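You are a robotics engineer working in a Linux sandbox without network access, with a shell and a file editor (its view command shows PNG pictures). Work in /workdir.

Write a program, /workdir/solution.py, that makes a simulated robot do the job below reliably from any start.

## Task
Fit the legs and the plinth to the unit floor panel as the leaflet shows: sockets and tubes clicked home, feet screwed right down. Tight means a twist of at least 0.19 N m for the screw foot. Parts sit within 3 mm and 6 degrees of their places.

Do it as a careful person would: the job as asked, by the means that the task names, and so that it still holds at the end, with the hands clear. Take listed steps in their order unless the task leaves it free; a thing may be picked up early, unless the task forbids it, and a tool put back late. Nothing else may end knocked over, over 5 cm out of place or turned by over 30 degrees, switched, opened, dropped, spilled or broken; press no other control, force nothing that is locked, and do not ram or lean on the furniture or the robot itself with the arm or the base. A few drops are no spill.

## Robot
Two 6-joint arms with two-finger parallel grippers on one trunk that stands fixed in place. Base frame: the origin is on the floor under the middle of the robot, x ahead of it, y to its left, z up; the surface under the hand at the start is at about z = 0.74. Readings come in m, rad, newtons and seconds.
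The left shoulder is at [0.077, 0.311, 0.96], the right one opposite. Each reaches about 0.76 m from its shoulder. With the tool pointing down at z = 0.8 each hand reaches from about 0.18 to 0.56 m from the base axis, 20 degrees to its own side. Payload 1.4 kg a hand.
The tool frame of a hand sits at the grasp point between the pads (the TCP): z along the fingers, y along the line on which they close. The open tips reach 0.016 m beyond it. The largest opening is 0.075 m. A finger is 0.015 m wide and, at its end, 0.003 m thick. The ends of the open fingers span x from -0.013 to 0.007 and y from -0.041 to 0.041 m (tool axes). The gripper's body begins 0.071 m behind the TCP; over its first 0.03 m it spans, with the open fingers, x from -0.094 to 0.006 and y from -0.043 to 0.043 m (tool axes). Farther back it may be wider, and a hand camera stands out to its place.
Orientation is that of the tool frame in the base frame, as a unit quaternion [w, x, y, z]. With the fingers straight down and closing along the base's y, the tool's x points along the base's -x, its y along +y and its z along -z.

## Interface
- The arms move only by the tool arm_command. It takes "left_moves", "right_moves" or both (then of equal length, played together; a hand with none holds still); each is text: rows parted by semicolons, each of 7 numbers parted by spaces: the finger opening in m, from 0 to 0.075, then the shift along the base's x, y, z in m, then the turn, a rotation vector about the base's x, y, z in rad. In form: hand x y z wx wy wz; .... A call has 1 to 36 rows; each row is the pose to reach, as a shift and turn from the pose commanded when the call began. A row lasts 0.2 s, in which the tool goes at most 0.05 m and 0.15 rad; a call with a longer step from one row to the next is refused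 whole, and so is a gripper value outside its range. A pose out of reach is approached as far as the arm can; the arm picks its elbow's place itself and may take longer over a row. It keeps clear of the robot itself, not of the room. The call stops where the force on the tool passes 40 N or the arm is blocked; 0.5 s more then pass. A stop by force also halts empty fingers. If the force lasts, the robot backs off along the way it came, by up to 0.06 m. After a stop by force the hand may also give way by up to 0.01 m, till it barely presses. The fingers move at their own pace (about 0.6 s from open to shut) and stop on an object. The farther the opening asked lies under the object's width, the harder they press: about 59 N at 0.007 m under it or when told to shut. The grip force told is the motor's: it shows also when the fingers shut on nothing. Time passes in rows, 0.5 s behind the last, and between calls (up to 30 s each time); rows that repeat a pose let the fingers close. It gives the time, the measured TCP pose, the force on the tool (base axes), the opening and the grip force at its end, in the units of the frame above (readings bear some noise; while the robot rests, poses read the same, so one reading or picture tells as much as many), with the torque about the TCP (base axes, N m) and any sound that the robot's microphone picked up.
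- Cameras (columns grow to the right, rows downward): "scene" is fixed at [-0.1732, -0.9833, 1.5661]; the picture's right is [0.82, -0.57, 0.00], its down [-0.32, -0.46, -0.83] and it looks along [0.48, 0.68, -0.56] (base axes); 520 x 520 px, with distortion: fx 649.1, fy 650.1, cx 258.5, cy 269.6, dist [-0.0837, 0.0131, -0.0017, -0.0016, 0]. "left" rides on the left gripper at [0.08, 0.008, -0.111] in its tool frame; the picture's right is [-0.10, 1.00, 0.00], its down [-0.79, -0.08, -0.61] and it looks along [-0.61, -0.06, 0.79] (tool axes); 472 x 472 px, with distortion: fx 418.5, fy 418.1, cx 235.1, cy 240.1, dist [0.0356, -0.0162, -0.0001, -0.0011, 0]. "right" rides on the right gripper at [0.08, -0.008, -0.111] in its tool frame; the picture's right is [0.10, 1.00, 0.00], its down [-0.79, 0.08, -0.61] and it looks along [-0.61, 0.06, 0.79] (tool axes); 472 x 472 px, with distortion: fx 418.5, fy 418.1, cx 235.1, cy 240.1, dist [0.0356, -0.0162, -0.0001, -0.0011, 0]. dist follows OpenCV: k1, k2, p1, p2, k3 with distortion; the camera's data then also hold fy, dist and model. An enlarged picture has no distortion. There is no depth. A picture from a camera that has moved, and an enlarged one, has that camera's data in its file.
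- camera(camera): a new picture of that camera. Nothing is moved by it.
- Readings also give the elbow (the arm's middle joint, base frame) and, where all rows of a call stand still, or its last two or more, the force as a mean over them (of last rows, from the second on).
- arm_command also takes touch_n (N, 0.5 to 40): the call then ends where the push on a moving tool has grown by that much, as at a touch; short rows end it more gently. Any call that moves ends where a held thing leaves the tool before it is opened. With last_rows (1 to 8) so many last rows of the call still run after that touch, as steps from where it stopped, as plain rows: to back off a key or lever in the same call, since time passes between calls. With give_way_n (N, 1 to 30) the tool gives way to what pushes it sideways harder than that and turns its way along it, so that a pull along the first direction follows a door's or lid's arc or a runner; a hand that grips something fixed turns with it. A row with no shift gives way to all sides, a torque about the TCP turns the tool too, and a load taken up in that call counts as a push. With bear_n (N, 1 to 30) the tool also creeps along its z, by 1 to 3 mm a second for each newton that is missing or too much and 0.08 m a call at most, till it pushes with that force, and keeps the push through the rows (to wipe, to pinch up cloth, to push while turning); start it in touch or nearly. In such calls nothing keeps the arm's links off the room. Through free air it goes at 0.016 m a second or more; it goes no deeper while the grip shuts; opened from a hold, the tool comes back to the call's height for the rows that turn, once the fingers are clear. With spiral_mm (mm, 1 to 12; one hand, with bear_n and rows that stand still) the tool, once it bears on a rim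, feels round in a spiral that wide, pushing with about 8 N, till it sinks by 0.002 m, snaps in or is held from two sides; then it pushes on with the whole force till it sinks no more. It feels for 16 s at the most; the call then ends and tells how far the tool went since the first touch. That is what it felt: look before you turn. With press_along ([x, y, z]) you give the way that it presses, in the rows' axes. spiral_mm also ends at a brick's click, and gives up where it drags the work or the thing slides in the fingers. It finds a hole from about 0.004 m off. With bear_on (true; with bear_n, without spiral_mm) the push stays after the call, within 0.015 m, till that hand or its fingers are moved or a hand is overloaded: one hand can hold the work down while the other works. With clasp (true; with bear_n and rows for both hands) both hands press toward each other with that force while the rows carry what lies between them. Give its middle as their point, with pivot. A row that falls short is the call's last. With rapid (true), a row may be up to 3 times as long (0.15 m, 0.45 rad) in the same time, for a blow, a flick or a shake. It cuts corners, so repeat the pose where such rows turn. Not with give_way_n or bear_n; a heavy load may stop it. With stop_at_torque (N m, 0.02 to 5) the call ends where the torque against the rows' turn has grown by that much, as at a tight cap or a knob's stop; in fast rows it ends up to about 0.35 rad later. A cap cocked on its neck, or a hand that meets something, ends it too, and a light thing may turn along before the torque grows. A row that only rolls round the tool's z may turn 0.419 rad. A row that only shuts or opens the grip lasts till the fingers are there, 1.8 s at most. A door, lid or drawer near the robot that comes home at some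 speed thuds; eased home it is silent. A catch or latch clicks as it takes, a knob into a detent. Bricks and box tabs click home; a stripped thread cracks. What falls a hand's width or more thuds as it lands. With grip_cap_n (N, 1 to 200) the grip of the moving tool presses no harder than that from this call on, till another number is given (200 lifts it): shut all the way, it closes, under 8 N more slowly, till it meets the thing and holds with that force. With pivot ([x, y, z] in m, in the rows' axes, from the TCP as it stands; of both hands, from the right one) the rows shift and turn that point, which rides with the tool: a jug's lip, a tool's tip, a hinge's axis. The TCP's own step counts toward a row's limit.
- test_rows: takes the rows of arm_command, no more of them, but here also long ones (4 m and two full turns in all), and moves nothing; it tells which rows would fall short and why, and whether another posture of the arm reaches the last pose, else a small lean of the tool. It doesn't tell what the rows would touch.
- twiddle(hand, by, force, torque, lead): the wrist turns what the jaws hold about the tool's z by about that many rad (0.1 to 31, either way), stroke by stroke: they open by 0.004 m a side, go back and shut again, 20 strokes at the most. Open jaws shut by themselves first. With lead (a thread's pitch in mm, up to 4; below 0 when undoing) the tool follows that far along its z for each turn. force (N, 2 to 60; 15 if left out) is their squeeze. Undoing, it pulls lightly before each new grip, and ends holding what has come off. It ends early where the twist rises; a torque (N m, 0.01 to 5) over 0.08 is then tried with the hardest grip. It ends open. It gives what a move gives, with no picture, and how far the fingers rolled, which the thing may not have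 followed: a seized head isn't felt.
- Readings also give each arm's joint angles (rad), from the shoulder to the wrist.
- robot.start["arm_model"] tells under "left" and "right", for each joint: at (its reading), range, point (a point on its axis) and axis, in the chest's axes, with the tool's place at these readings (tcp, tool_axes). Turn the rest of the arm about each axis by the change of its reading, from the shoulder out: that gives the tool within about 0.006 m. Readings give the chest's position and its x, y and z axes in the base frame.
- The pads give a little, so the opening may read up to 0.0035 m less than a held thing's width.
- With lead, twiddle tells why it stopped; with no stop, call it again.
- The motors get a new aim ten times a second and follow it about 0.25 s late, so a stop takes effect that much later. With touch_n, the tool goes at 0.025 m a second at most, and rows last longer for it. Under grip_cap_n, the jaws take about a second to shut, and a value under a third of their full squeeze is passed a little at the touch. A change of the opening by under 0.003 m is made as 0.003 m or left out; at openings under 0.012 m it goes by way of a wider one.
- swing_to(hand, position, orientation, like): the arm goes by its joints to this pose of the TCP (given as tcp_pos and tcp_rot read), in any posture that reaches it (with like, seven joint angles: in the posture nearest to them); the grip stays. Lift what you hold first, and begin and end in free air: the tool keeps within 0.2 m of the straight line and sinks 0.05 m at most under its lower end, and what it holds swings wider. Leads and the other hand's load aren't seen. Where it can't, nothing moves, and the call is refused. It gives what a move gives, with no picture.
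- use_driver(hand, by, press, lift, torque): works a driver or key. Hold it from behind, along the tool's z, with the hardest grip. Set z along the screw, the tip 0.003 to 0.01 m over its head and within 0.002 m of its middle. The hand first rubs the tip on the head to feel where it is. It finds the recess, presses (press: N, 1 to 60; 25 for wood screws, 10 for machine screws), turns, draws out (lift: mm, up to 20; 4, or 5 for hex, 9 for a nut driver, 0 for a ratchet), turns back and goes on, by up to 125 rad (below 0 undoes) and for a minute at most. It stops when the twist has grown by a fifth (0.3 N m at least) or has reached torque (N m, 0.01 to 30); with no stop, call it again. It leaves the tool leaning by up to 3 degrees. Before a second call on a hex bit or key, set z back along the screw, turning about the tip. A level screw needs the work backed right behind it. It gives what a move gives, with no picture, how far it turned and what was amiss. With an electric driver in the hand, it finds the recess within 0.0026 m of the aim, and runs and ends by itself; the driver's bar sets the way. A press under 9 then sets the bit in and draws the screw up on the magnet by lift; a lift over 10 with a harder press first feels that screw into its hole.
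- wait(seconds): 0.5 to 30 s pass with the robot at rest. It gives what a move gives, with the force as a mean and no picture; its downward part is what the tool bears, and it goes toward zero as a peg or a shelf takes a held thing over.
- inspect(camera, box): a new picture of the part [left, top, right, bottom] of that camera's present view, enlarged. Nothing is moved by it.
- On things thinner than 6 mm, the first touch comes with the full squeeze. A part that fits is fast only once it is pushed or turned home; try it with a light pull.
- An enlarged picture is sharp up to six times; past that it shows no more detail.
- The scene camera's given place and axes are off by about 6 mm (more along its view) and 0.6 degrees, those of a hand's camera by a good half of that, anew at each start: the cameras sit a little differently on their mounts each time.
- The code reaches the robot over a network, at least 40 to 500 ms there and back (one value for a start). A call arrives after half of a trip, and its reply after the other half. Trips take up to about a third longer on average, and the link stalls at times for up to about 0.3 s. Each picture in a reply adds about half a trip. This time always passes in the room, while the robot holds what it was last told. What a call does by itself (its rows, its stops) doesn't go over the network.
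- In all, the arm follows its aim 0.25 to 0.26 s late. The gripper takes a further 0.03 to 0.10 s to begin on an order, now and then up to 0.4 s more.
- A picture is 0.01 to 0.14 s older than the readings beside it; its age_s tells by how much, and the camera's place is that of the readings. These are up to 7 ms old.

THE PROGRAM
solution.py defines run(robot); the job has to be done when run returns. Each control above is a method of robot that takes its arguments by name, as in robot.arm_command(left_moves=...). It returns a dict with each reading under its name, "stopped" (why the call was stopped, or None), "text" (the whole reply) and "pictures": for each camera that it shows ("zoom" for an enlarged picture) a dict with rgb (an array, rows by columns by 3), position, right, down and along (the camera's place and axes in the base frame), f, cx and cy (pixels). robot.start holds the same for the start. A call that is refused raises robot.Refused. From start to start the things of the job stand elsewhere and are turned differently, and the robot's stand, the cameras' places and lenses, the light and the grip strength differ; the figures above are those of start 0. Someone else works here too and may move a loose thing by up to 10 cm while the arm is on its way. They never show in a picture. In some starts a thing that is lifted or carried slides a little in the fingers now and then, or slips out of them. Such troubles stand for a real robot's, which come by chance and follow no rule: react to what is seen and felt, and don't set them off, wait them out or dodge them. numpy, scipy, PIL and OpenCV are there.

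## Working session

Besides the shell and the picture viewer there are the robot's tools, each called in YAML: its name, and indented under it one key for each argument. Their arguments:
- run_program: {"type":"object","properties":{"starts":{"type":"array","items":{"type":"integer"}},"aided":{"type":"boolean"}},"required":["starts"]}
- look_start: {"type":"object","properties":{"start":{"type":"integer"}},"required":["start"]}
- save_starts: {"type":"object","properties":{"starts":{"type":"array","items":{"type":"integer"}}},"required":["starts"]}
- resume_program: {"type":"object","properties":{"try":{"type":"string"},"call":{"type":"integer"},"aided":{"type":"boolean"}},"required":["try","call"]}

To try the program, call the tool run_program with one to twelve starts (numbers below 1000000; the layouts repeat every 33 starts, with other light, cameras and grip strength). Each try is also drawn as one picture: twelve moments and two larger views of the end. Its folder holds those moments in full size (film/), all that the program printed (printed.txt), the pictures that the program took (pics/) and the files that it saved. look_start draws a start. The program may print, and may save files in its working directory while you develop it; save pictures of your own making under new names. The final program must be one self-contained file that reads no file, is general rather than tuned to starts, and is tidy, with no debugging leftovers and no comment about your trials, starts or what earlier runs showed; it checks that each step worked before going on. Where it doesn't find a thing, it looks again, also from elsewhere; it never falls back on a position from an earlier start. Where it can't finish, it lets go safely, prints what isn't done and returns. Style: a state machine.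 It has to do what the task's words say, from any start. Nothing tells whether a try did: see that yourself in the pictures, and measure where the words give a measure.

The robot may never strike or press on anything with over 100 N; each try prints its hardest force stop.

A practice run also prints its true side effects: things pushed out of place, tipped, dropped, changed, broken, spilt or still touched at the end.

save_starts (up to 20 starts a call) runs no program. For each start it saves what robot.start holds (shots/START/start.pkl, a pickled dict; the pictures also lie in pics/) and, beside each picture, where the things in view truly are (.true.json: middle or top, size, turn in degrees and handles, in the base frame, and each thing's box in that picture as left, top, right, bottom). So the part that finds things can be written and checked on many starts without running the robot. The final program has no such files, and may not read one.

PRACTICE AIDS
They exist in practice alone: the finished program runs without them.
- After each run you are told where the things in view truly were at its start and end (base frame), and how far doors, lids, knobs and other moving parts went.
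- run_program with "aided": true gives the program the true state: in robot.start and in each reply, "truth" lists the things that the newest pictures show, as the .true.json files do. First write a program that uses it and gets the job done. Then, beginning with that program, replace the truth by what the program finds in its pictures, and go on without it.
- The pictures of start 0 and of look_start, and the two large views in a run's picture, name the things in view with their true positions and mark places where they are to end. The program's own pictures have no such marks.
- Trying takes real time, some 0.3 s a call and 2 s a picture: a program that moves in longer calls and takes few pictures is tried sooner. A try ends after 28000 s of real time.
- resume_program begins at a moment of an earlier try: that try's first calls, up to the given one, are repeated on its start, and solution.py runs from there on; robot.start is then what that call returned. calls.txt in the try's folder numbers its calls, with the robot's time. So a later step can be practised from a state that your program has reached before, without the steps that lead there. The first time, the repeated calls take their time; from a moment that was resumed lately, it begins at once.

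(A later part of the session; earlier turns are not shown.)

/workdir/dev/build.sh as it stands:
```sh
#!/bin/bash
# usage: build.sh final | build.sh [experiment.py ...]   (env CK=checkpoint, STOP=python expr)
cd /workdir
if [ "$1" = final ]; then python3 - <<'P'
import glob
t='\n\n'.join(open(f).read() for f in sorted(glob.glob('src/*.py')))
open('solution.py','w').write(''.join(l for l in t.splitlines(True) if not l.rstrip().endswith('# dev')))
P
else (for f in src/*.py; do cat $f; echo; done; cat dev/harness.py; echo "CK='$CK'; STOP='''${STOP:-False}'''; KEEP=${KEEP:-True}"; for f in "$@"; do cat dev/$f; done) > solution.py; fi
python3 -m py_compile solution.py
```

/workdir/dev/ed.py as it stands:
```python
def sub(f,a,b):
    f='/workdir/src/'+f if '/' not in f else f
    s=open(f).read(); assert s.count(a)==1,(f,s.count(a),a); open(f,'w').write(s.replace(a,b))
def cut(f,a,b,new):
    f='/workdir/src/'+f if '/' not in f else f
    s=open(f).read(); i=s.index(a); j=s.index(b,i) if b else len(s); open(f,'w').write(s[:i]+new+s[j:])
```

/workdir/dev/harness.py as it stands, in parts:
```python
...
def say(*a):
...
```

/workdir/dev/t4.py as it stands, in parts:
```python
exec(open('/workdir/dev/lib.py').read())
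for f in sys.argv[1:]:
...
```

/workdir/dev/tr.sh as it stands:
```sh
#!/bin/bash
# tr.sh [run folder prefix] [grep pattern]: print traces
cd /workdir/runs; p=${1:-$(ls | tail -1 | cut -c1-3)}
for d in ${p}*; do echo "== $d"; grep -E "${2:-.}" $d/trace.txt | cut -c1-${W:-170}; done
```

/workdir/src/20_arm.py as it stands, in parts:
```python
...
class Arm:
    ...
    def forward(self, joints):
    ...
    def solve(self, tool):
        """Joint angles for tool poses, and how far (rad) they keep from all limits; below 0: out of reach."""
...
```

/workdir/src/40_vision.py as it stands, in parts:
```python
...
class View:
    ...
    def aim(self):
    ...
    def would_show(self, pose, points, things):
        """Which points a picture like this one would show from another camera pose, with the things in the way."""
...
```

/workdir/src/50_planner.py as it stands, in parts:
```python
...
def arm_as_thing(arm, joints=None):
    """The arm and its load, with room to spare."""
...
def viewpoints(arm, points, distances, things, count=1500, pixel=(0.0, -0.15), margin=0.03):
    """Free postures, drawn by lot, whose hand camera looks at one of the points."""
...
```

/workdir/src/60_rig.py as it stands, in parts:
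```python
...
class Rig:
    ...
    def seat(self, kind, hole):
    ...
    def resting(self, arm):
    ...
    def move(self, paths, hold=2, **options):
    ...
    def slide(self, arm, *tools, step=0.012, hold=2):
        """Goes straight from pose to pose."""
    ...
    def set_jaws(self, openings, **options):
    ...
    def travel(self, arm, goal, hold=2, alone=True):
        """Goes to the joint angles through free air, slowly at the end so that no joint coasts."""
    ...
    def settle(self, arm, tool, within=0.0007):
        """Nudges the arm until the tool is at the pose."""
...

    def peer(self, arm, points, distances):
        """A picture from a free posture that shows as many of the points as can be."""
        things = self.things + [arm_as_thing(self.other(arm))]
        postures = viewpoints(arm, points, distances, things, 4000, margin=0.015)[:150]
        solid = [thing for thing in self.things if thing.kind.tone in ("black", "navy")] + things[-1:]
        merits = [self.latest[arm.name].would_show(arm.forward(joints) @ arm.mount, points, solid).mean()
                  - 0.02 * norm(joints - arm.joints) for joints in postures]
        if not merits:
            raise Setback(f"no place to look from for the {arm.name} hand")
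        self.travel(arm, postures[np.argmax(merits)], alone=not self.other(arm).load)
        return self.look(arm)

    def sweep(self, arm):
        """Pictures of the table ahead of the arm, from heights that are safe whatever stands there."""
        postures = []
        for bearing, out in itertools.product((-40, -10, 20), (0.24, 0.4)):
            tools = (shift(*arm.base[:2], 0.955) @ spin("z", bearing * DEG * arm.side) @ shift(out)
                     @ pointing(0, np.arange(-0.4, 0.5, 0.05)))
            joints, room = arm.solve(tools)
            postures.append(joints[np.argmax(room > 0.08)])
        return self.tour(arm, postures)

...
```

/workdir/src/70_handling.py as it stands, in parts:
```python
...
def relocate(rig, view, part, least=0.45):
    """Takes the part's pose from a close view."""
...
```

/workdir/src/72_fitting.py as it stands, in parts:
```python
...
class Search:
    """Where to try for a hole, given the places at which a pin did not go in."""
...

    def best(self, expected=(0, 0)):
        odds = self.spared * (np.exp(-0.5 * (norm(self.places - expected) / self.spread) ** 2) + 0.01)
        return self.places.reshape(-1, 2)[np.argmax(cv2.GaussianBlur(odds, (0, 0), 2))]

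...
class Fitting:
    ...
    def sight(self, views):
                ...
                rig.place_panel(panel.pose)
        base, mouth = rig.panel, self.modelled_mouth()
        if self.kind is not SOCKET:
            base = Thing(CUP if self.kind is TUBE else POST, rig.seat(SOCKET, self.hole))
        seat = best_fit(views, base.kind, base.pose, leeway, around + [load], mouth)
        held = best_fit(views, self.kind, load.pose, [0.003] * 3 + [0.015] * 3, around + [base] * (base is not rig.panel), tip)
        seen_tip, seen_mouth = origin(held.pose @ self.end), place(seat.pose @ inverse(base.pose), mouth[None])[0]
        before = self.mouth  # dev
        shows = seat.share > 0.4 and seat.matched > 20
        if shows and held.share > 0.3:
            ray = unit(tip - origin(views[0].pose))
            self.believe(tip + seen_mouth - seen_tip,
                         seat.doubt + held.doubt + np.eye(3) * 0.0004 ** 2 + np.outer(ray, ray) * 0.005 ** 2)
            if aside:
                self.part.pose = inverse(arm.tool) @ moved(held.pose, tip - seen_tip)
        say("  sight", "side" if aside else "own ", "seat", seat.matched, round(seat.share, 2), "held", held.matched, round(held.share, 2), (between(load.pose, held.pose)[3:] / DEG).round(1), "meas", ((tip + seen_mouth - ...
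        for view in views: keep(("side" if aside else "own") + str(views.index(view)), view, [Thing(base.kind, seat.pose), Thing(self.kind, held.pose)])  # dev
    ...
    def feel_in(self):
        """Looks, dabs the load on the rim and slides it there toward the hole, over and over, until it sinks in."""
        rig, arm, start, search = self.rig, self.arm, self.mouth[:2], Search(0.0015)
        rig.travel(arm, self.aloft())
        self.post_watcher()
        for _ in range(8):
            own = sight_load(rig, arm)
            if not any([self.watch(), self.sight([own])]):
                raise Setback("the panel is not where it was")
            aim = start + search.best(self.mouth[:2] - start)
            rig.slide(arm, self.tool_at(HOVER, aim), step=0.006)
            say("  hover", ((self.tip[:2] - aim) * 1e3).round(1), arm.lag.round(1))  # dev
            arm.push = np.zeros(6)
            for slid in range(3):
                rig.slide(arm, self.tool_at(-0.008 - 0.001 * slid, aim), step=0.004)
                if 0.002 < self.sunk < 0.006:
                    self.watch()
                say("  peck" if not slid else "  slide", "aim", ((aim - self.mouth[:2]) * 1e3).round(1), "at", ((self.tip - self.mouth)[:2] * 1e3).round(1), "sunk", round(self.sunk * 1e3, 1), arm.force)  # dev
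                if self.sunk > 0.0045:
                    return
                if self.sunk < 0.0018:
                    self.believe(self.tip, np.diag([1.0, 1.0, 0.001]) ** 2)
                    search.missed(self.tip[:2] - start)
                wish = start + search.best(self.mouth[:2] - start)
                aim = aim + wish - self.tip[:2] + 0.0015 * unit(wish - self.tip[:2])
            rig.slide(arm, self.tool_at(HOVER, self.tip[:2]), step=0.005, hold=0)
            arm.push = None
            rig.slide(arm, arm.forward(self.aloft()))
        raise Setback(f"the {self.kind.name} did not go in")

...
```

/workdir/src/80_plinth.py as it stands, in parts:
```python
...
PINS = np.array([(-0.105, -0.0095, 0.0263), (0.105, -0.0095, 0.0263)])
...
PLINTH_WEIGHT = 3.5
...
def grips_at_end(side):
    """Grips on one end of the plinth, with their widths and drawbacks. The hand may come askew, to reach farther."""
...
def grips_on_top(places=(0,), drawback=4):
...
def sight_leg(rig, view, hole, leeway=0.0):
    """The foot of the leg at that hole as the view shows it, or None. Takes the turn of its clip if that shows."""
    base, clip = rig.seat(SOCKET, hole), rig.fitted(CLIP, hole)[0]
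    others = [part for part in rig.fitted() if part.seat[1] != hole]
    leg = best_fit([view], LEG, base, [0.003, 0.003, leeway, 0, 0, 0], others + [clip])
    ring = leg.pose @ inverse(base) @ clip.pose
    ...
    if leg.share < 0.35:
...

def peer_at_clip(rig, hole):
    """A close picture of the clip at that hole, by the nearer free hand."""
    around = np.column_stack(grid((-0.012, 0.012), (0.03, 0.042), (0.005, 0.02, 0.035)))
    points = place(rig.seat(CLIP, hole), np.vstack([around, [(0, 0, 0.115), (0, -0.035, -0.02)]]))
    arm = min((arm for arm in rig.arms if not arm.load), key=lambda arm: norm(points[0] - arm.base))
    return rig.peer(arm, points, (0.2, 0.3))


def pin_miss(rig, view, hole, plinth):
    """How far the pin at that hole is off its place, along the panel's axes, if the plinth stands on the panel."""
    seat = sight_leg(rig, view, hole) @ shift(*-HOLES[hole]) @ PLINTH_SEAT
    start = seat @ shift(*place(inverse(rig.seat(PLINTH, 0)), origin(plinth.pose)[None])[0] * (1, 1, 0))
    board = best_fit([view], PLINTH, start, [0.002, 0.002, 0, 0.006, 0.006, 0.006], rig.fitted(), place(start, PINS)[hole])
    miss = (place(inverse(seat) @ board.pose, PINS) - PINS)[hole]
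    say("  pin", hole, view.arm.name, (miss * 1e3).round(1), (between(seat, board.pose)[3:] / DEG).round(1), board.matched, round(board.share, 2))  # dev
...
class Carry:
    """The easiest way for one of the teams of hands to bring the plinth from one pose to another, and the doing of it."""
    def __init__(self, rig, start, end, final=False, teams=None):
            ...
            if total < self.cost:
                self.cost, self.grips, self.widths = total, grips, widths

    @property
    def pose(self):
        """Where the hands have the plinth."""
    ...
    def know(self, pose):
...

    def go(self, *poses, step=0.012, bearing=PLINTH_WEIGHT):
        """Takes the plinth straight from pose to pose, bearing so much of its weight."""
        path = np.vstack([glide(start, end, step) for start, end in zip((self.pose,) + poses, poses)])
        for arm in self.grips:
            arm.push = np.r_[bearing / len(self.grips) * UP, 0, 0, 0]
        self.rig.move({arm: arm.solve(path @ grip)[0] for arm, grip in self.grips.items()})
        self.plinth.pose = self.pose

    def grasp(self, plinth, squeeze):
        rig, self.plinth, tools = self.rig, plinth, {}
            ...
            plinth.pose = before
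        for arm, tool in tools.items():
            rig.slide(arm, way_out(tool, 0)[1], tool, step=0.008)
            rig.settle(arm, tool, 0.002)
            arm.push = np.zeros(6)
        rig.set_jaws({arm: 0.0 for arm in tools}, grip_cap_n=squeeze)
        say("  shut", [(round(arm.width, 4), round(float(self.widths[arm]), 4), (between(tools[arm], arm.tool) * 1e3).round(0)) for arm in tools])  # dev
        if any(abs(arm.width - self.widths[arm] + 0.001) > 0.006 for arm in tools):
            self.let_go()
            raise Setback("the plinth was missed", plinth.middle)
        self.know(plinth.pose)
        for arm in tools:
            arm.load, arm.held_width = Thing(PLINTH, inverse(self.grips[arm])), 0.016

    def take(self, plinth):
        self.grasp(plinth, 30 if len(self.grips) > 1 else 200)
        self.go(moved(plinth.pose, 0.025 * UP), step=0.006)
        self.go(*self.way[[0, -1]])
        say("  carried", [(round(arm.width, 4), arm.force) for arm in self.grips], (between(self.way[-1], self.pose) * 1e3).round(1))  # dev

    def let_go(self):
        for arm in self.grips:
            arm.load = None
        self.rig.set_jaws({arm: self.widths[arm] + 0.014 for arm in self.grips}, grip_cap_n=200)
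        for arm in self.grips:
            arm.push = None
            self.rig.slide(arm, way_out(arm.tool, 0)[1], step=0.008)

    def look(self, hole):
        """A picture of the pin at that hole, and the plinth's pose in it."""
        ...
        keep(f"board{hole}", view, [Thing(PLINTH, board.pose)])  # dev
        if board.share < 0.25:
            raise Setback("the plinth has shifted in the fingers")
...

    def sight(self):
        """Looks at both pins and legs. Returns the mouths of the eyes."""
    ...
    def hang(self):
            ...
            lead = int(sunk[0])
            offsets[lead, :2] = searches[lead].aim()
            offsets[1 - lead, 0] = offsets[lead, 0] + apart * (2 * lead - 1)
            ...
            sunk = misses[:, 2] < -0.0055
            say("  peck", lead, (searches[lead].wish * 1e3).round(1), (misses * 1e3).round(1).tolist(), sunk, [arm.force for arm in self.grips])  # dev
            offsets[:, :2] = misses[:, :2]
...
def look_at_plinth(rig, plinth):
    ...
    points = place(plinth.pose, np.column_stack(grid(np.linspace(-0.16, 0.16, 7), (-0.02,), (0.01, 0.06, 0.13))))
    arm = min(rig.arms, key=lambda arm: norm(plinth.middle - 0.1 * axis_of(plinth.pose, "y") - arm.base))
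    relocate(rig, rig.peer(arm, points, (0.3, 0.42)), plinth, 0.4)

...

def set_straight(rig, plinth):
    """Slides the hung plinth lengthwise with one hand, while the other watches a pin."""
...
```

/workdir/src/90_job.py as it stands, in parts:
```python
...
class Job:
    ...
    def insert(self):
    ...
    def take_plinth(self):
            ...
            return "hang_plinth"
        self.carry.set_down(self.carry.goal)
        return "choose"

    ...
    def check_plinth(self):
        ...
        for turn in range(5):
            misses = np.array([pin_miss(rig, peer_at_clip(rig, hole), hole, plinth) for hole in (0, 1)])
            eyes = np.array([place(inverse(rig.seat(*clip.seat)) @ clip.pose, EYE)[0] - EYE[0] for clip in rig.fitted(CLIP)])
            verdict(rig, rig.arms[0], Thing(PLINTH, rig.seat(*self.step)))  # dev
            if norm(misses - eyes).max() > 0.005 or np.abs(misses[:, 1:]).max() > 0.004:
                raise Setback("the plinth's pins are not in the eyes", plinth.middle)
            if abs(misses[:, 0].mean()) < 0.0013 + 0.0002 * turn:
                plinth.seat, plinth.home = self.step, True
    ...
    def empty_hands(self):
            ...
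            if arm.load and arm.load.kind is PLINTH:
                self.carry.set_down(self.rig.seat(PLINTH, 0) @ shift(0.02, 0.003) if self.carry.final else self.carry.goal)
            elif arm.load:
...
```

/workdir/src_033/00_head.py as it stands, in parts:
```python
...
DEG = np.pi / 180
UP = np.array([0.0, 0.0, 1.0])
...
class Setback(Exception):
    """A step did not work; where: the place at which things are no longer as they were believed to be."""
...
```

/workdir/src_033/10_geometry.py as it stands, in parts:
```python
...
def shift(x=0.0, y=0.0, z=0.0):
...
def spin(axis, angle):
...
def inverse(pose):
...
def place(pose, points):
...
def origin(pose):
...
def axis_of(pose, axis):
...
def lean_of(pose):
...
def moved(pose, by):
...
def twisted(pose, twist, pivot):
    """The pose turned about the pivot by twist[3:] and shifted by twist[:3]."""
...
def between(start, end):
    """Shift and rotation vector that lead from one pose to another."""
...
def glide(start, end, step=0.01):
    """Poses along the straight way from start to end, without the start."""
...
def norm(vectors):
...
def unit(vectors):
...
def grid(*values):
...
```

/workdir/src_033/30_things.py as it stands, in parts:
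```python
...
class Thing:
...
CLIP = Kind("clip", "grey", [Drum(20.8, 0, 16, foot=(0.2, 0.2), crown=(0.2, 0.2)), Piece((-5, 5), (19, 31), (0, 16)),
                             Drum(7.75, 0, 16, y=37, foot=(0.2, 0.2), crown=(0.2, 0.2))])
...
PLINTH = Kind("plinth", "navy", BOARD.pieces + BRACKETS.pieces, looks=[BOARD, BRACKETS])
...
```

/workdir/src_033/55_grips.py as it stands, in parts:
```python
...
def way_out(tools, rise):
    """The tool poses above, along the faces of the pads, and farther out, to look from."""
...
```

```bash
cd /workdir; cat > /tmp/e.py <<'E'
import sys; sys.path.insert(0,'/workdir/dev')
from ed import *
f='80_plinth.py'
cut(f,'def peer_at_clip','def pin_miss','''def peer_at_clip(rig, hole):
    """A close picture of the clip at that hole."""
    around = np.column_stack(grid((-0.012, 0.012), (0.03, 0.042), (0.005, 0.02, 0.035)))
    return rig.peer(place(rig.seat(CLIP, hole), np.vstack([around, [(0, 0, 0.115), (0, -0.035, -0.02)]])), (0.2, 0.3))


def peer_at_end(rig, hole):
    """A close picture of the leg at that hole, with the plinth's face and end behind it."""
    points = np.array([(0.15, -0.003, z) for z in (0.01, 0.05, 0.09, 0.12)] + [(0.13, -0.003, 0.003), (0.12, -0.003, 0.12),
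                      (0.105, -0.0465, 0.135), (0.105, -0.08, 0.005), (0.135, -0.0465, 0.005)]) * (2 * hole - 1, 1, 1)
    return rig.peer(place(rig.seat(PLINTH, 0), points), (0.22, 0.34), axis_of(rig.panel.pose, "y"))


''')
sub(f,'''    """The foot of the leg at that hole as the view shows it, or None. Takes the turn of its clip if that shows."""''','''    """The pose of the leg at that hole as the view shows it. Takes the turn of its clip if that shows."""''')
sub(f,'''                self.cost, self.grips, self.widths = total, grips, widths
''','''                self.cost, self.grips, self.widths = total, grips, widths
        self.skews = {arm: abs(grip[0, 1]) for arm, grip in self.grips.items()}
''')
cut(f,'    def go(self','    def grasp(','''    def go(self, *poses, step=0.012, bearing=PLINTH_WEIGHT, shove=0.0):
        """Takes the plinth straight from pose to pose, bearing so much of its weight and shoving it lengthwise.

        Two hands that come askew press toward each other, so that the plinth stays wedged between their fingers.
        """
        path = np.vstack([glide(start, end, step) for start, end in zip((self.pose,) + poses, poses)])
        clasp = 12 * max(max(self.skews.values()) - 0.3, 0) * (len(self.grips) > 1)
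        for arm, grip in self.grips.items():
            lengthwise = (shove - clasp * np.sign(grip[0, 3])) * axis_of(path[-1], "x")
            arm.push = np.r_[bearing / len(self.grips) * UP + lengthwise, 0, 0, 0]
        self.rig.move({arm: arm.solve(path @ grip)[0] for arm, grip in self.grips.items()})
        self.plinth.pose = self.pose

''')
cut(f,'        for arm, tool in tools.items():\n            rig.slide','    def let_go(self)','''        for arm, tool in tools.items():
            rig.slide(arm, way_out(tool, 0)[1], tool, step=0.008)
            arm.push = np.zeros(6)
            rig.settle(arm, tool, 0.002)
        rig.set_jaws({arm: (self.widths[arm] - 0.001) * (self.skews[arm] > 0.53) for arm in tools}, grip_cap_n=squeeze)
        say("  shut", [(round(arm.width, 4), round(float(self.widths[arm]), 4), (between(tools[arm], arm.tool) * 1e3).round(0)) for arm in tools])  # dev
        if any(abs(arm.width - self.widths[arm] + 0.001) > 0.006 for arm in tools):
            self.let_go()
            raise Setback("the plinth was missed", plinth.middle)
        self.know(plinth.pose)
        for arm in tools:
            arm.load, arm.held_width = Thing(PLINTH, inverse(self.grips[arm])), 0.016

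    def take(self, plinth):
        start = plinth.pose
        self.grasp(plinth, 30 if len(self.grips) > 1 else 200)
        self.go(start)
        self.go(moved(start, 0.025 * UP), step=0.006)
        try:
            for hole in (0, 1) * (len(self.grips) > 1):
                self.look(hole)
        except Setback:
            self.lower(start)
            raise
        self.go(*self.way[[0, -1]])
        say("  carried", [(round(arm.width, 4), arm.force) for arm in self.grips], (between(self.way[-1], self.pose) * 1e3).round(1))  # dev

''')
sub(f,'''        for arm in self.grips:
            arm.load = None
        self.rig.set_jaws({arm: self.widths[arm] + 0.014 for arm in self.grips}, grip_cap_n=200)
''','''        for arm in self.grips:
            arm.load, arm.push = None, np.zeros(6)
        self.rig.move({arm: arm.joints for arm in self.grips})
        self.rig.set_jaws({arm: self.widths[arm] + 0.014 for arm in self.grips}, grip_cap_n=200)
''')
cut(f,'        if board.share < 0.25:','    def sight(self)','''        if board.share < 0.25 or norm(place(board.pose, PINS) - place(start, PINS))[hole] > 0.015:
            raise Setback("the plinth has shifted in the fingers", self.plinth.middle)
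        return view, board.pose

    def lower(self, rest):
        self.go(moved(rest, (self.pose[2, 3] - rest[2, 3]) * UP), moved(rest, 0.008 * UP))
        self.go(moved(rest, -0.003 * UP), step=0.004, bearing=0)
        self.plinth.pose = moved(rest, (origin(self.pose) - origin(rest)) * (1, 1, 0))
        self.let_go()

    def set_down(self):
        first, second = (self.look(hole)[1] for hole in (0, 1)) if len(self.grips) > 1 else (self.pose, self.pose)
        self.know(twisted(first, between(first, second) / 2, origin(first)))
        self.lower(self.goal)

''')
sub(f,'searches[lead].aim()','searches[lead].best()')
sub(f,'(searches[lead].wish * 1e3)','(searches[lead].best() * 1e3)')
sub(f,'''    arm = min(rig.arms, key=lambda arm: norm(plinth.middle - 0.1 * axis_of(plinth.pose, "y") - arm.base))
    relocate(rig, rig.peer(arm, points, (0.3, 0.42)), plinth, 0.4)''','''    relocate(rig, rig.peer(points, (0.3, 0.42), axis_of(plinth.pose, "y")), plinth, 0.4)''')
cut(f,'def set_straight','','''def set_straight(rig, plinth, aside):
    """Slides the hung plinth lengthwise with one hand, while the other watches an end."""
    families = (grips_on_top((-0.05, 0, 0.05), 0), grips_at_end(np.sign(aside)))
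    carry = Carry(rig, plinth.pose, plinth.pose, teams=[{arm: grips} for arm in rig.arms for grips in families])
    if carry.cost == np.inf:
        raise Setback("the plinth cannot be reached")
    (holder, grip), = carry.grips.items()
    say("  STRAIGHT", holder.name, origin(grip).round(2), round(lean_of(grip @ spin("x", np.pi)) / DEG), round(np.degrees(np.arcsin(abs(grip[0, 1])))))  # dev
    carry.grasp(plinth, 12)
    try:
        hole = int(np.argmax(norm(place(plinth.pose, PINS) - (origin(holder.tool) + holder.base) / 2)))
        view, target = peer_at_end(rig, hole), carry.pose
        for _ in range(10):
            aside = pin_miss(rig, view, hole, plinth)[0]
            if abs(aside) < 0.0008:
                break
            target = target @ shift(-np.clip(0.7 * aside, -0.003, 0.003))
            carry.go(target, step=0.001, bearing=0, shove=-np.sign(aside))
            view = rig.look(view.arm)
    finally:
        carry.let_go()
''')
f='60_rig.py'
cut(f,'    def peer(','    def sweep(','''    def peer(self, points, distances, facing=np.zeros(3)):
        """A picture by a free hand that shows as many of the points as can be, and looks about the given way."""
        options = []
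        for arm in (arm for arm in self.arms if not arm.load):
            other = self.other(arm)
            things = self.things + [arm_as_thing(other, None if other.load else self.resting(other))]
            solid = [thing for thing in self.things if thing.kind.tone in ("black", "navy")] + things[-1:]
            for joints in viewpoints(arm, points, distances, things, 4000, margin=0.015)[:120]:
                camera = arm.forward(joints) @ arm.mount
                merit = (self.latest[arm.name].would_show(camera, points, solid).mean() - 0.02 * norm(joints - arm.joints)
                         + 0.6 * unit(points.mean(0) - origin(camera)) @ facing)
                options.append((merit, arm, joints))
        if not options:
            raise Setback("no place to look from")
        _, arm, joints = max(options, key=lambda option: option[0])
        self.travel(arm, joints, alone=not self.other(arm).load)
        return self.look(arm)

''')
f='90_job.py'
sub(f,'self.carry.set_down(self.carry.goal)\n        return "choose"','self.carry.set_down()\n        return "choose"')
sub(f,'pin_miss(rig, peer_at_clip(rig, hole), hole, plinth)','pin_miss(rig, peer_at_end(rig, hole), hole, plinth)')
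sub(f,'.max() > 0.005 or','.max() > 0.007 or')
sub(f,'< 0.0013 + 0.0002 * turn','< 0.0016 + 0.0002 * turn')
sub(f,'set_straight(rig, plinth)','set_straight(rig, plinth, misses[:, 0].mean())')
sub(f,'self.carry.set_down(self.rig.seat(PLINTH, 0) @ shift(0.02, 0.003) if self.carry.final else self.carry.goal)','self.carry.lower(self.carry.goal @ shift(0.02 * self.carry.final))')
E
python3 /tmp/e.py; grep -n "peer(" src/*.py | cut -c1-120; dev/build.sh
```

```text
src/60_rig.py:124:    def peer(self, points, distances, facing=np.zeros(3)):
src/80_plinth.py:77:    return rig.peer(place(rig.seat(CLIP, hole), np.vstack([around, [(0, 0, 0.115), (0, -0.035, -0.02
src/80_plinth.py:84:    return rig.peer(place(rig.seat(PLINTH, 0), points), (0.22, 0.34), axis_of(rig.panel.pose, "y"))
src/80_plinth.py:281:    relocate(rig, rig.peer(points, (0.3, 0.42), axis_of(plinth.pose, "y")), plinth, 0.4)
```

```bash
cd /workdir; STOP='job.step == (TUBE, 1)' dev/build.sh
```

```text
(no output)
```

run_program:
  starts: [29,3]
  aided: true

```text
start 29: the program ran to its end; ended at 456 s after 255 calls; force stops 0; side effects: none; picture: runs/034_start29/film.png
truly, at the start (base frame, m): unit floor panel middle [0.49, -0.05, 0.749], turned -97.0 degrees; plinth clip middle [0.496, 0.391, 0.748], turned 140.0 degrees; short navy plinth middle [0.681, -0.009, 0.805], turned -96.0 degrees; leg socket middle [0.481, 0.259, 0.768], turned -90.0 degrees; leg tube middle [0.337, 0.204, 0.756], turned 87.0 degrees; screw foot middle [0.745, 0.297, 0.76], turned 88.0 degrees; leg socket middle [0.481, -0.271, 0.768], turned -90.0 degrees; leg tube middle [0.346, -0.284, 0.756], turned 85.0 degrees; screw foot middle [0.568, -0.437, 0.76], turned -110.0 degrees; leg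 socket middle [0.481, 0.171, 0.768], turned -90.0 degrees; leg tube middle [0.388, 0.183, 0.79], turned -92.0 degrees; screw foot middle [0.381, 0.329, 0.76], turned -4.0 degrees; leg socket middle [0.481, -0.359, 0.768], turned -90.0 degrees; leg tube middle [0.414, -0.279, 0.756], turned -89.0 degrees; screw foot middle [0.753, -0.215, 0.76], turned 155.0 degrees; leg parts holder middle [0.525, -0.315, 0.751], turned -90.0 degrees
truly, at the end (base frame, m): unit floor panel middle [0.49, -0.05, 0.749], turned -97.0 degrees; plinth clip middle [0.496, 0.391, 0.748], turned 140.0 degrees; plinth clip middle [0.396, -0.443, 0.748], turned 73.0 degrees; short navy plinth middle [0.681, -0.009, 0.805], turned -96.0 degrees; leg socket middle [0.428, 0.063, 0.764], turned -122.0 degrees; leg tube middle [0.337, 0.204, 0.756], turned 87.0 degrees; screw foot middle [0.745, 0.297, 0.76], turned 88.0 degrees; leg socket middle [0.403, -0.145, 0.764], turned -66.0 degrees; screw foot middle [0.568, -0.437, 0.76], turned -110.0 degrees; leg socket middle [0.55, 0.048, 0.764], turned -99.0 degrees; leg tube middle [0.55, 0.048, 0.813], turned 70.0 degrees; screw foot middle [0.381, 0.329, 0.76], turned -4.0 degrees; leg socket middle [0.524, -0.16, 0.764], turned -64.0 degrees; leg tube middle [0.414, -0.279, 0.756], turned -89.0 degrees; screw foot middle [0.753, -0.215, 0.76], turned 155.0 degrees; plinth holder middle [0.694, -0.011, 0.754], turned -96.0 degrees

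start 3: the program ran to its end; ended at 497 s after 272 calls; force stops 0; side effects: none; picture: runs/034_start3/film.png
truly, at the start (base frame, m): unit floor panel middle [0.424, -0.099, 0.749], turned -93.0 degrees; plinth clip middle [0.325, 0.371, 0.748], turned -79.0 degrees; plinth clip middle [0.357, -0.484, 0.748], turned 1.0 degrees; short navy plinth middle [0.652, -0.041, 0.805], turned -69.0 degrees; leg socket middle [0.431, 0.209, 0.768], turned -90.0 degrees; leg tube middle [0.319, 0.116, 0.756], turned 125.0 degrees; screw foot middle [0.55, 0.286, 0.76], turned -179.0 degrees; leg socket middle [0.431, -0.321, 0.768], turned -90.0 degrees; leg tube middle [0.308, -0.317, 0.756], turned 141.0 degrees; screw foot middle [0.615, -0.498, 0.76], turned 36.0 degrees; leg socket middle [0.431, 0.121, 0.768], turned -90.0 degrees; leg tube middle [0.318, 0.227, 0.756], turned 140.0 degrees; screw foot middle [0.413, 0.325, 0.76], turned 82.0 degrees; leg tube middle [0.324, -0.371, 0.756], turned 147.0 degrees; screw foot middle [0.673, -0.356, 0.76], turned -62.0 degrees; leg parts holder middle [0.475, 0.165, 0.751], turned -90.0 degrees
truly, at the end (base frame, m): unit floor panel middle [0.424, -0.099, 0.749], turned -93.0 degrees; plinth clip middle [0.325, 0.371, 0.748], turned -79.0 degrees; short navy plinth middle [0.652, -0.041, 0.805], turned -69.0 degrees; leg socket middle [0.476, 0.004, 0.764], turned -110.0 degrees; leg tube middle [0.319, 0.116, 0.756], turned 125.0 degrees; screw foot middle [0.55, 0.286, 0.76], turned -179.0 degrees; leg socket middle [0.467, -0.206, 0.764], turned -76.0 degrees; leg tube middle [0.308, -0.317, 0.756], turned 141.0 degrees; screw foot middle [0.615, -0.498, 0.76], turned 36.0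 degrees; leg socket middle [0.354, 0.009, 0.764], turned -113.0 degrees; leg tube middle [0.476, 0.004, 0.813], turned 9.0 degrees; screw foot middle [0.413, 0.325, 0.76], turned 82.0 degrees; leg socket middle [0.345, -0.201, 0.764], turned 126.0 degrees; leg tube middle [0.324, -0.371, 0.756], turned 147.0 degrees; screw foot middle [0.673, -0.356, 0.76], turned -62.0 degrees; leg parts holder middle [0.475, 0.165, 0.751], turned -90.0 degrees
```

```bash
cd /workdir; W=165 dev/tr.sh 034 'calib|survey|MOVE|hover|peck|slide|sight|SETB|TRUE|Error|reach' | grep -v "MOVE\|reach" | sed 's/\.\([0-9][0-9]\)00/.\1/g' | cut -c1-150
```

```text
== 034_start29
[75 131s] calibrated [ 0.502 -0.047  0.758] -97 28 [1.8 3.8]
[116 211s] survey 56 0 missing [('plinth', 0), ('socket', 0), ('foot', 1), ('tube', 1), ('socket', 0), ('socket', 0), ('foot', 0), ('foot', 0), ('sock
[129 243s]   sight side seat 104 0.79 held 74 0.60 [-0.2 -0.2 -0. ] meas [ 0.6 -1.9 -1.9] upd [ 0.7 -3.  -1.3] sd [0.6 2.6 1.4]
[129 243s]   sight own  seat 25 0.96 held 79 0.90 [0.2 0.1 0. ] meas [-3.5  4.1  0.8] upd [-0.8  2.8 -1.7] sd [0.6 0.6 0.6]
[130 246s]   hover [ 0.2 -0.5] [-1.1  1.   1.1 -1.  -0.8 -0.8]
[131 248s]   peck aim [0.1 0.1] at [-1.3 -1.1] sunk 8.20 [1.4 0.3 4.7]
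[139 258s]   TRUE leg socket [ 0.5 -1.4  0. ] yaw -2 tilt 0 panel [0.49, -0.05] -97.00
[153 287s]   sight side seat 88 0.65 held 61 0.58 [-0.3 -0.5  0. ] meas [-0.3 -1.  -2.4] upd [-0.6  1.2 -1.4] sd [0.7 2.9 1.2]
[153 287s]   sight own  seat 33 0.94 held 74 0.87 [ 0.1  0.5 -0. ] meas [-1.5 -4.1  1.2] upd [ 0.4 -3.4 -1.3] sd [0.6 0.7 0.6]
[154 290s]   hover [-0.1  0.5] [-1.2  0.9  1.  -1.   1.2 -1.1]
[155 292s]   peck aim [0.1 0.2] at [-0.9  0.4] sunk 8.60 [-0.8  0.4  2. ]
[163 302s]   TRUE leg socket [ 0.  -0.8  0. ] yaw 33 tilt 0 panel [0.49, -0.05] -97.00
[177 328s]   sight side seat 52 0.65 held 68 0.51 [ 0.2 -0.2  0. ] meas [-1.2 -3.7  0.6] upd [-0.5 -1.9 -0.1] sd [1.2 2.8 1.2]
[177 328s]   sight own  seat 24 0.80 held 82 0.95 [-0.   0.1  0. ] meas [0.2 1.9 0.1] upd [ 0.3  0.8 -0.3] sd [0.8 1.9 0.9]
[178 330s]   hover [-0.2  0.1] [-0.4  1.   1.  -1.   1.1  0.6]
[179 332s]   peck aim [0.2 0.1] at [-2.   0.1] sunk 0.30 [ 5.2 -2.9  9.1]
[180 334s]   slide aim [ 4.4 -0.1] at [ 0.2 -0.4] sunk -0.60 [-9.   4.6  5.6]
[181 336s]   slide aim [4.4 3. ] at [0.1 0.7] sunk 0.30 [ 1.9 -3.2  8.9]
[186 338s]   sight side seat 52 0.65 held 70 0.53 [ 0.1 -0.3 -0. ] meas [-1.2 -2.1  0.7] upd [-0.4 -0.2 -0. ] sd [0.7 1.4 0.6]
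[186 338s]   sight own  seat 24 0.80 held 82 0.95 [ 0.   0.2 -0. ] meas [ 0.   1.3 -0.3] upd [-0.   0.2 -0.1] sd [0.6 1.2 0.6]
[187 342s]   hover [-0.6  0.6] [-1.4  1.   0.9 -1.  -0.7 -1.2]
[188 343s]   peck aim [-0.4 -1.9] at [-1.9 -1.3] sunk -0.80 [ 3.8 -1.4  9.6]
[189 345s]   slide aim [ 3.7 -2.7] at [ 2.2 -0.5] sunk -0.30 [-9.7  5.   5.3]
[190 347s]   slide aim [ 0.5 -4.7] at [ 0.1 -1.5] sunk 0.00 [ 2.8 -0.3 10.4]
[195 350s]   sight side seat 52 0.68 held 72 0.54 [-0.1 -0.4 -0.1] meas [ 0.3 -0.8  0.6] upd [0.4 0.  0.2] sd [0.6 1.1 0.6]
[195 350s]   sight own  seat 62 0.93 held 85 0.99 [0.  0.2 0.1] meas [ 0.8  3.8 -0.5] upd [ 1.   2.8 -0.8] sd [0.5 0.6 0.6]
[196 352s]   hover [-0.2 -0.5] [ 1.1  0.9  1.3 -1.2 -0.6  1. ]
[197 355s]   peck aim [0.3 0.5] at [-0.1  0.3] sunk 7.80 [-0.2 -1.5  2.7]
[205 364s]   TRUE leg socket [ 0.4 -0.3  0. ] yaw -25 tilt 0 panel [0.49, -0.05] -97.00
[219 390s]   sight side seat 86 0.72 held 43 0.66 [-0.5 -0.7  0. ] meas [ 0.4  4.6 -2.3] upd [ 0.3  4.9 -2. ] sd [0.8 2.9 1.2]
[219 390s]   sight own  seat 23 0.96 held 83 0.98 [0.1 0.3 0. ] meas [-0.2 -5.9  0.8] upd [ 0.8 -2.9 -1. ] sd [0.6 1.9 0.9]
[220 393s]   hover [-0.3  1.4] [ 0.8  1.   1.2 -1.3  1.2  0.8]
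[221 395s]   peck aim [-0.2  0. ] at [-0.  -0.5] sunk 8.50 [0.2 1.9 2.2]
[229 404s]   TRUE leg socket [-0.1  0.2  0. ] yaw 31 tilt 0 panel [0.49, -0.05] -97.00
[244 439s]   sight side seat 123 0.80 held 72 0.97 [0.2 0.  0. ] meas [ 0.7  3.5 -1.2] upd [-0.7  2.1 -0.4] sd [2.1 2.  1.3]
[244 439s]   sight own  seat 47 0.98 held 21 1.00 [-0. -0. -0.] meas [-0.6 -1.2  0.5] upd [-0.7 -0.8  0.4] sd [1.  1.  0.8]
[245 441s]   hover [-1.7 -1.5] [ 1.1 -1.2  1.2 -1.2  1.7  0.1]
[246 443s]   peck aim [-0.1  0.1] at [-0.2  0.1] sunk 7.30 [-0.7 -1.6  2.9]
[255 456s]   TRUE leg tube [ 0.4 -0.4  0.2] yaw 167 tilt 0 panel [0.49, -0.05] -97.00
== 034_start3
[75 124s] calibrated [ 0.435 -0.087  0.758] -91 29 [1.9 3.2]
[116 213s] survey 56 1 missing [('plinth', 1), ('socket', 0), ('socket', 0), ('socket', 0), ('socket', 1), ('foot', 0), ('foot', 0), ('foot', 0), ('fo
[129 251s]   sight side seat 77 0.66 held 63 0.61 [ 0.4 -0.9 -0. ] meas [-1.5 -3.6 -2.2] upd [-1.4 -4.4 -1.6] sd [0.8 2.7 1.4]
[129 251s]   sight own  seat 14 0.70 held 77 0.88 [-0.1  0.4  0. ] meas [-2.4  5.7  0.6] upd [0. 0. 0.] sd [0.8 2.7 1.4]
[130 254s]   hover [-1.8  0.8] [-0.6  1.   0.9 -1.  -1.1 -0.8]
[131 255s]   peck aim [-0.1 -0.1] at [-3.2  3.8] sunk 0.60 [ 0.  -1.   4.6]
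[132 257s]   slide aim [ 4.1 -5.2] at [ 0.3 -2.2] sunk -0.20 [-10.7   8.2   4.5]
[133 259s]   slide aim [ 3.6 -1.2] at [ 1.3 -0.4] sunk 0.50 [ 8.3 -7.2  3. ]
[138 262s]   sight side seat 88 0.70 held 75 0.71 [ 0.3 -0.6 -0. ] meas [ 1.5 -0.4  1.8] upd [0.8 1.4 0.4] sd [0.6 1.4 0.7]
[138 262s]   sight own  seat 27 0.90 held 81 0.92 [-0.   0.6 -0. ] meas [-1.8  4.2  2.3] upd [-0.1  2.4 -0.7] sd [0.5 0.6 0.5]
[139 265s]   hover [-4.5  2.1] [ 1.1  0.6  0.6 -1.  -1.   0.7]
[140 267s]   peck aim [-0.2 -0.1] at [-6.   2.9] sunk 0.60 [-1.6 -1.1  6.8]
[141 269s]   slide aim [ 7.4 -3.9] at [-0.7  0.2] sunk 10.30 [-12.8   7.2   1.8]
[150 280s]   TRUE leg socket [-0.6 -1.5  0. ] yaw -17 tilt 0 panel [0.424, -0.099] -93.00
[164 308s]   sight side seat 100 0.70 held 82 0.68 [-1.7 -1.1  0.3] meas [ 0.7  3.9 -1.9] upd [ 0.6  4.2 -1.6] sd [0.7 2.7 1.3]
[164 308s]   sight own  seat 30 0.97 held 80 0.96 [ 0.3  0.3 -0.1] meas [-0.8 -2.8  1.6] upd [ 0.5 -2.2 -0.8] sd [0.6 0.7 0.6]
[165 311s]   hover [-1.3 -0.7] [-0.9  0.9  1.  -1.   1.  -1. ]
[166 313s]   peck aim [-0.1  0. ] at [-0.4 -2.1] sunk 7.30 [ 0.7 -0.9  2.3]
[173 321s]   TRUE leg socket [-0.4  0.5  0. ] yaw 17 tilt 0 panel [0.424, -0.099] -93.00
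[187 347s]   sight side seat 93 0.76 held 41 0.75 [ 0.1 -0.5 -0. ] meas [-0.4  0.9 -3.9] upd [-0.7 -2.7 -2. ] sd [0.6 2.8 1.4]
[187 347s]   sight own  seat 17 0.81 held 79 0.99 [ 0.1  0.2 -0. ] meas [-1.4  2.1  1.7] upd [0. 0. 0.] sd [0.6 2.8 1.4]
[188 350s]   hover [ 0.8 -0.2] [-1.   0.9  1.2 -1.2 -1.2 -1. ]
[189 352s]   peck aim [0.2 0.2] at [-0.9  0.5] sunk 8.20 [0.3 0.4 1.9]
[197 362s]   TRUE leg socket [ 0.8 -0.6  0. ] yaw -20 tilt 0 panel [0.424, -0.099] -93.00
[214 394s]   sight side seat 88 0.77 held 47 0.51 [ 0.8 -2.  -0.1] meas [ 1.3  2.9 -1.1] upd [ 1.2  3.  -1. ] sd [0.7 2.9 1.3]
[214 394s]   sight own  seat 51 0.94 held 76 0.99 [-0.2  0.5 -0. ] meas [-1.  -3.2  0.6] upd [ 0.2 -2.6 -1.1] sd [0.6 0.6 0.6]
[215 397s]   hover [2.7 0.5] [ 1.1  1.2 -1.1 -0.7 -0.9  0.7]
[216 399s]   peck aim [0.1 0.2] at [0.2 0.4] sunk 7.90 [ 0.8 -0.5  1.3]
[223 407s]   TRUE leg socket [1.  1.4 0. ] yaw 219 tilt 0 panel [0.424, -0.099] -93.00
[262 482s]   sight side seat 149 0.88 held 73 0.82 [ 0.2 -0.2 -0. ] meas [-2.3  1.3 -2.7] upd [-3.6 -0.3 -1.5] sd [1.7 2.  1.4]
[262 482s]   sight own  seat 57 0.95 held 25 0.69 [-0. -0.  0.] meas [ 0.3 -0.7  0.6] upd [-0.2 -0.7  0.3] sd [0.7 0.6 0.7]
[263 485s]   hover [-2.1  0.4] [-1.2 -1.4  1.1 -1.2  1.2 -1. ]
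[264 487s]   peck aim [-0.2 -0. ] at [-0.8 -0.6] sunk 7.90 [ 8.2 -5.6  0.3]
[272 497s]   TRUE leg tube [-0.6 -1.5  0.2] yaw 102 tilt 0 panel [0.424, -0.099] -93.00
```

```bash
cd /workdir; cat > /tmp/e.py <<'E'
import sys; sys.path.insert(0,'/workdir/dev')
from ed import *
f='72_fitting.py'
sub(f,'seat.share > 0.4 and seat.matched > 20','seat.share > 0.4 and seat.matched > 11')
sub(f,'''    def best(self, expected=(0, 0)):
        odds = self.spared * (np.exp(-0.5 * (norm(self.places - expected) / self.spread) ** 2) + 0.01)
''','''    def best(self, expected=(0, 0), doubt=0.0):
        off = self.places - expected
        odds = self.spared * (np.exp(-0.5 * np.sum(off * (off @ np.linalg.inv(doubt + np.eye(2) * self.spread ** 2)), -1)) + 0.01)
''')
s=open('src/'+f).read().replace('search.best(self.mouth[:2] - start)','search.best(self.mouth[:2] - start, self.doubt[:2, :2])').replace('Search(0.0015)','Search(0.0013)'); open('src/'+f,'w').write(s)
E
python3 /tmp/e.py; rm -rf runs/03[0-3]*/pics runs/03[0-3]*/v_* ; du -sh runs cache; df -h /workdir | tail -1; dev/build.sh
```

```text
1.2G	runs
505M	cache
/dev/vda        252G  3.7G   78G   5% /
```

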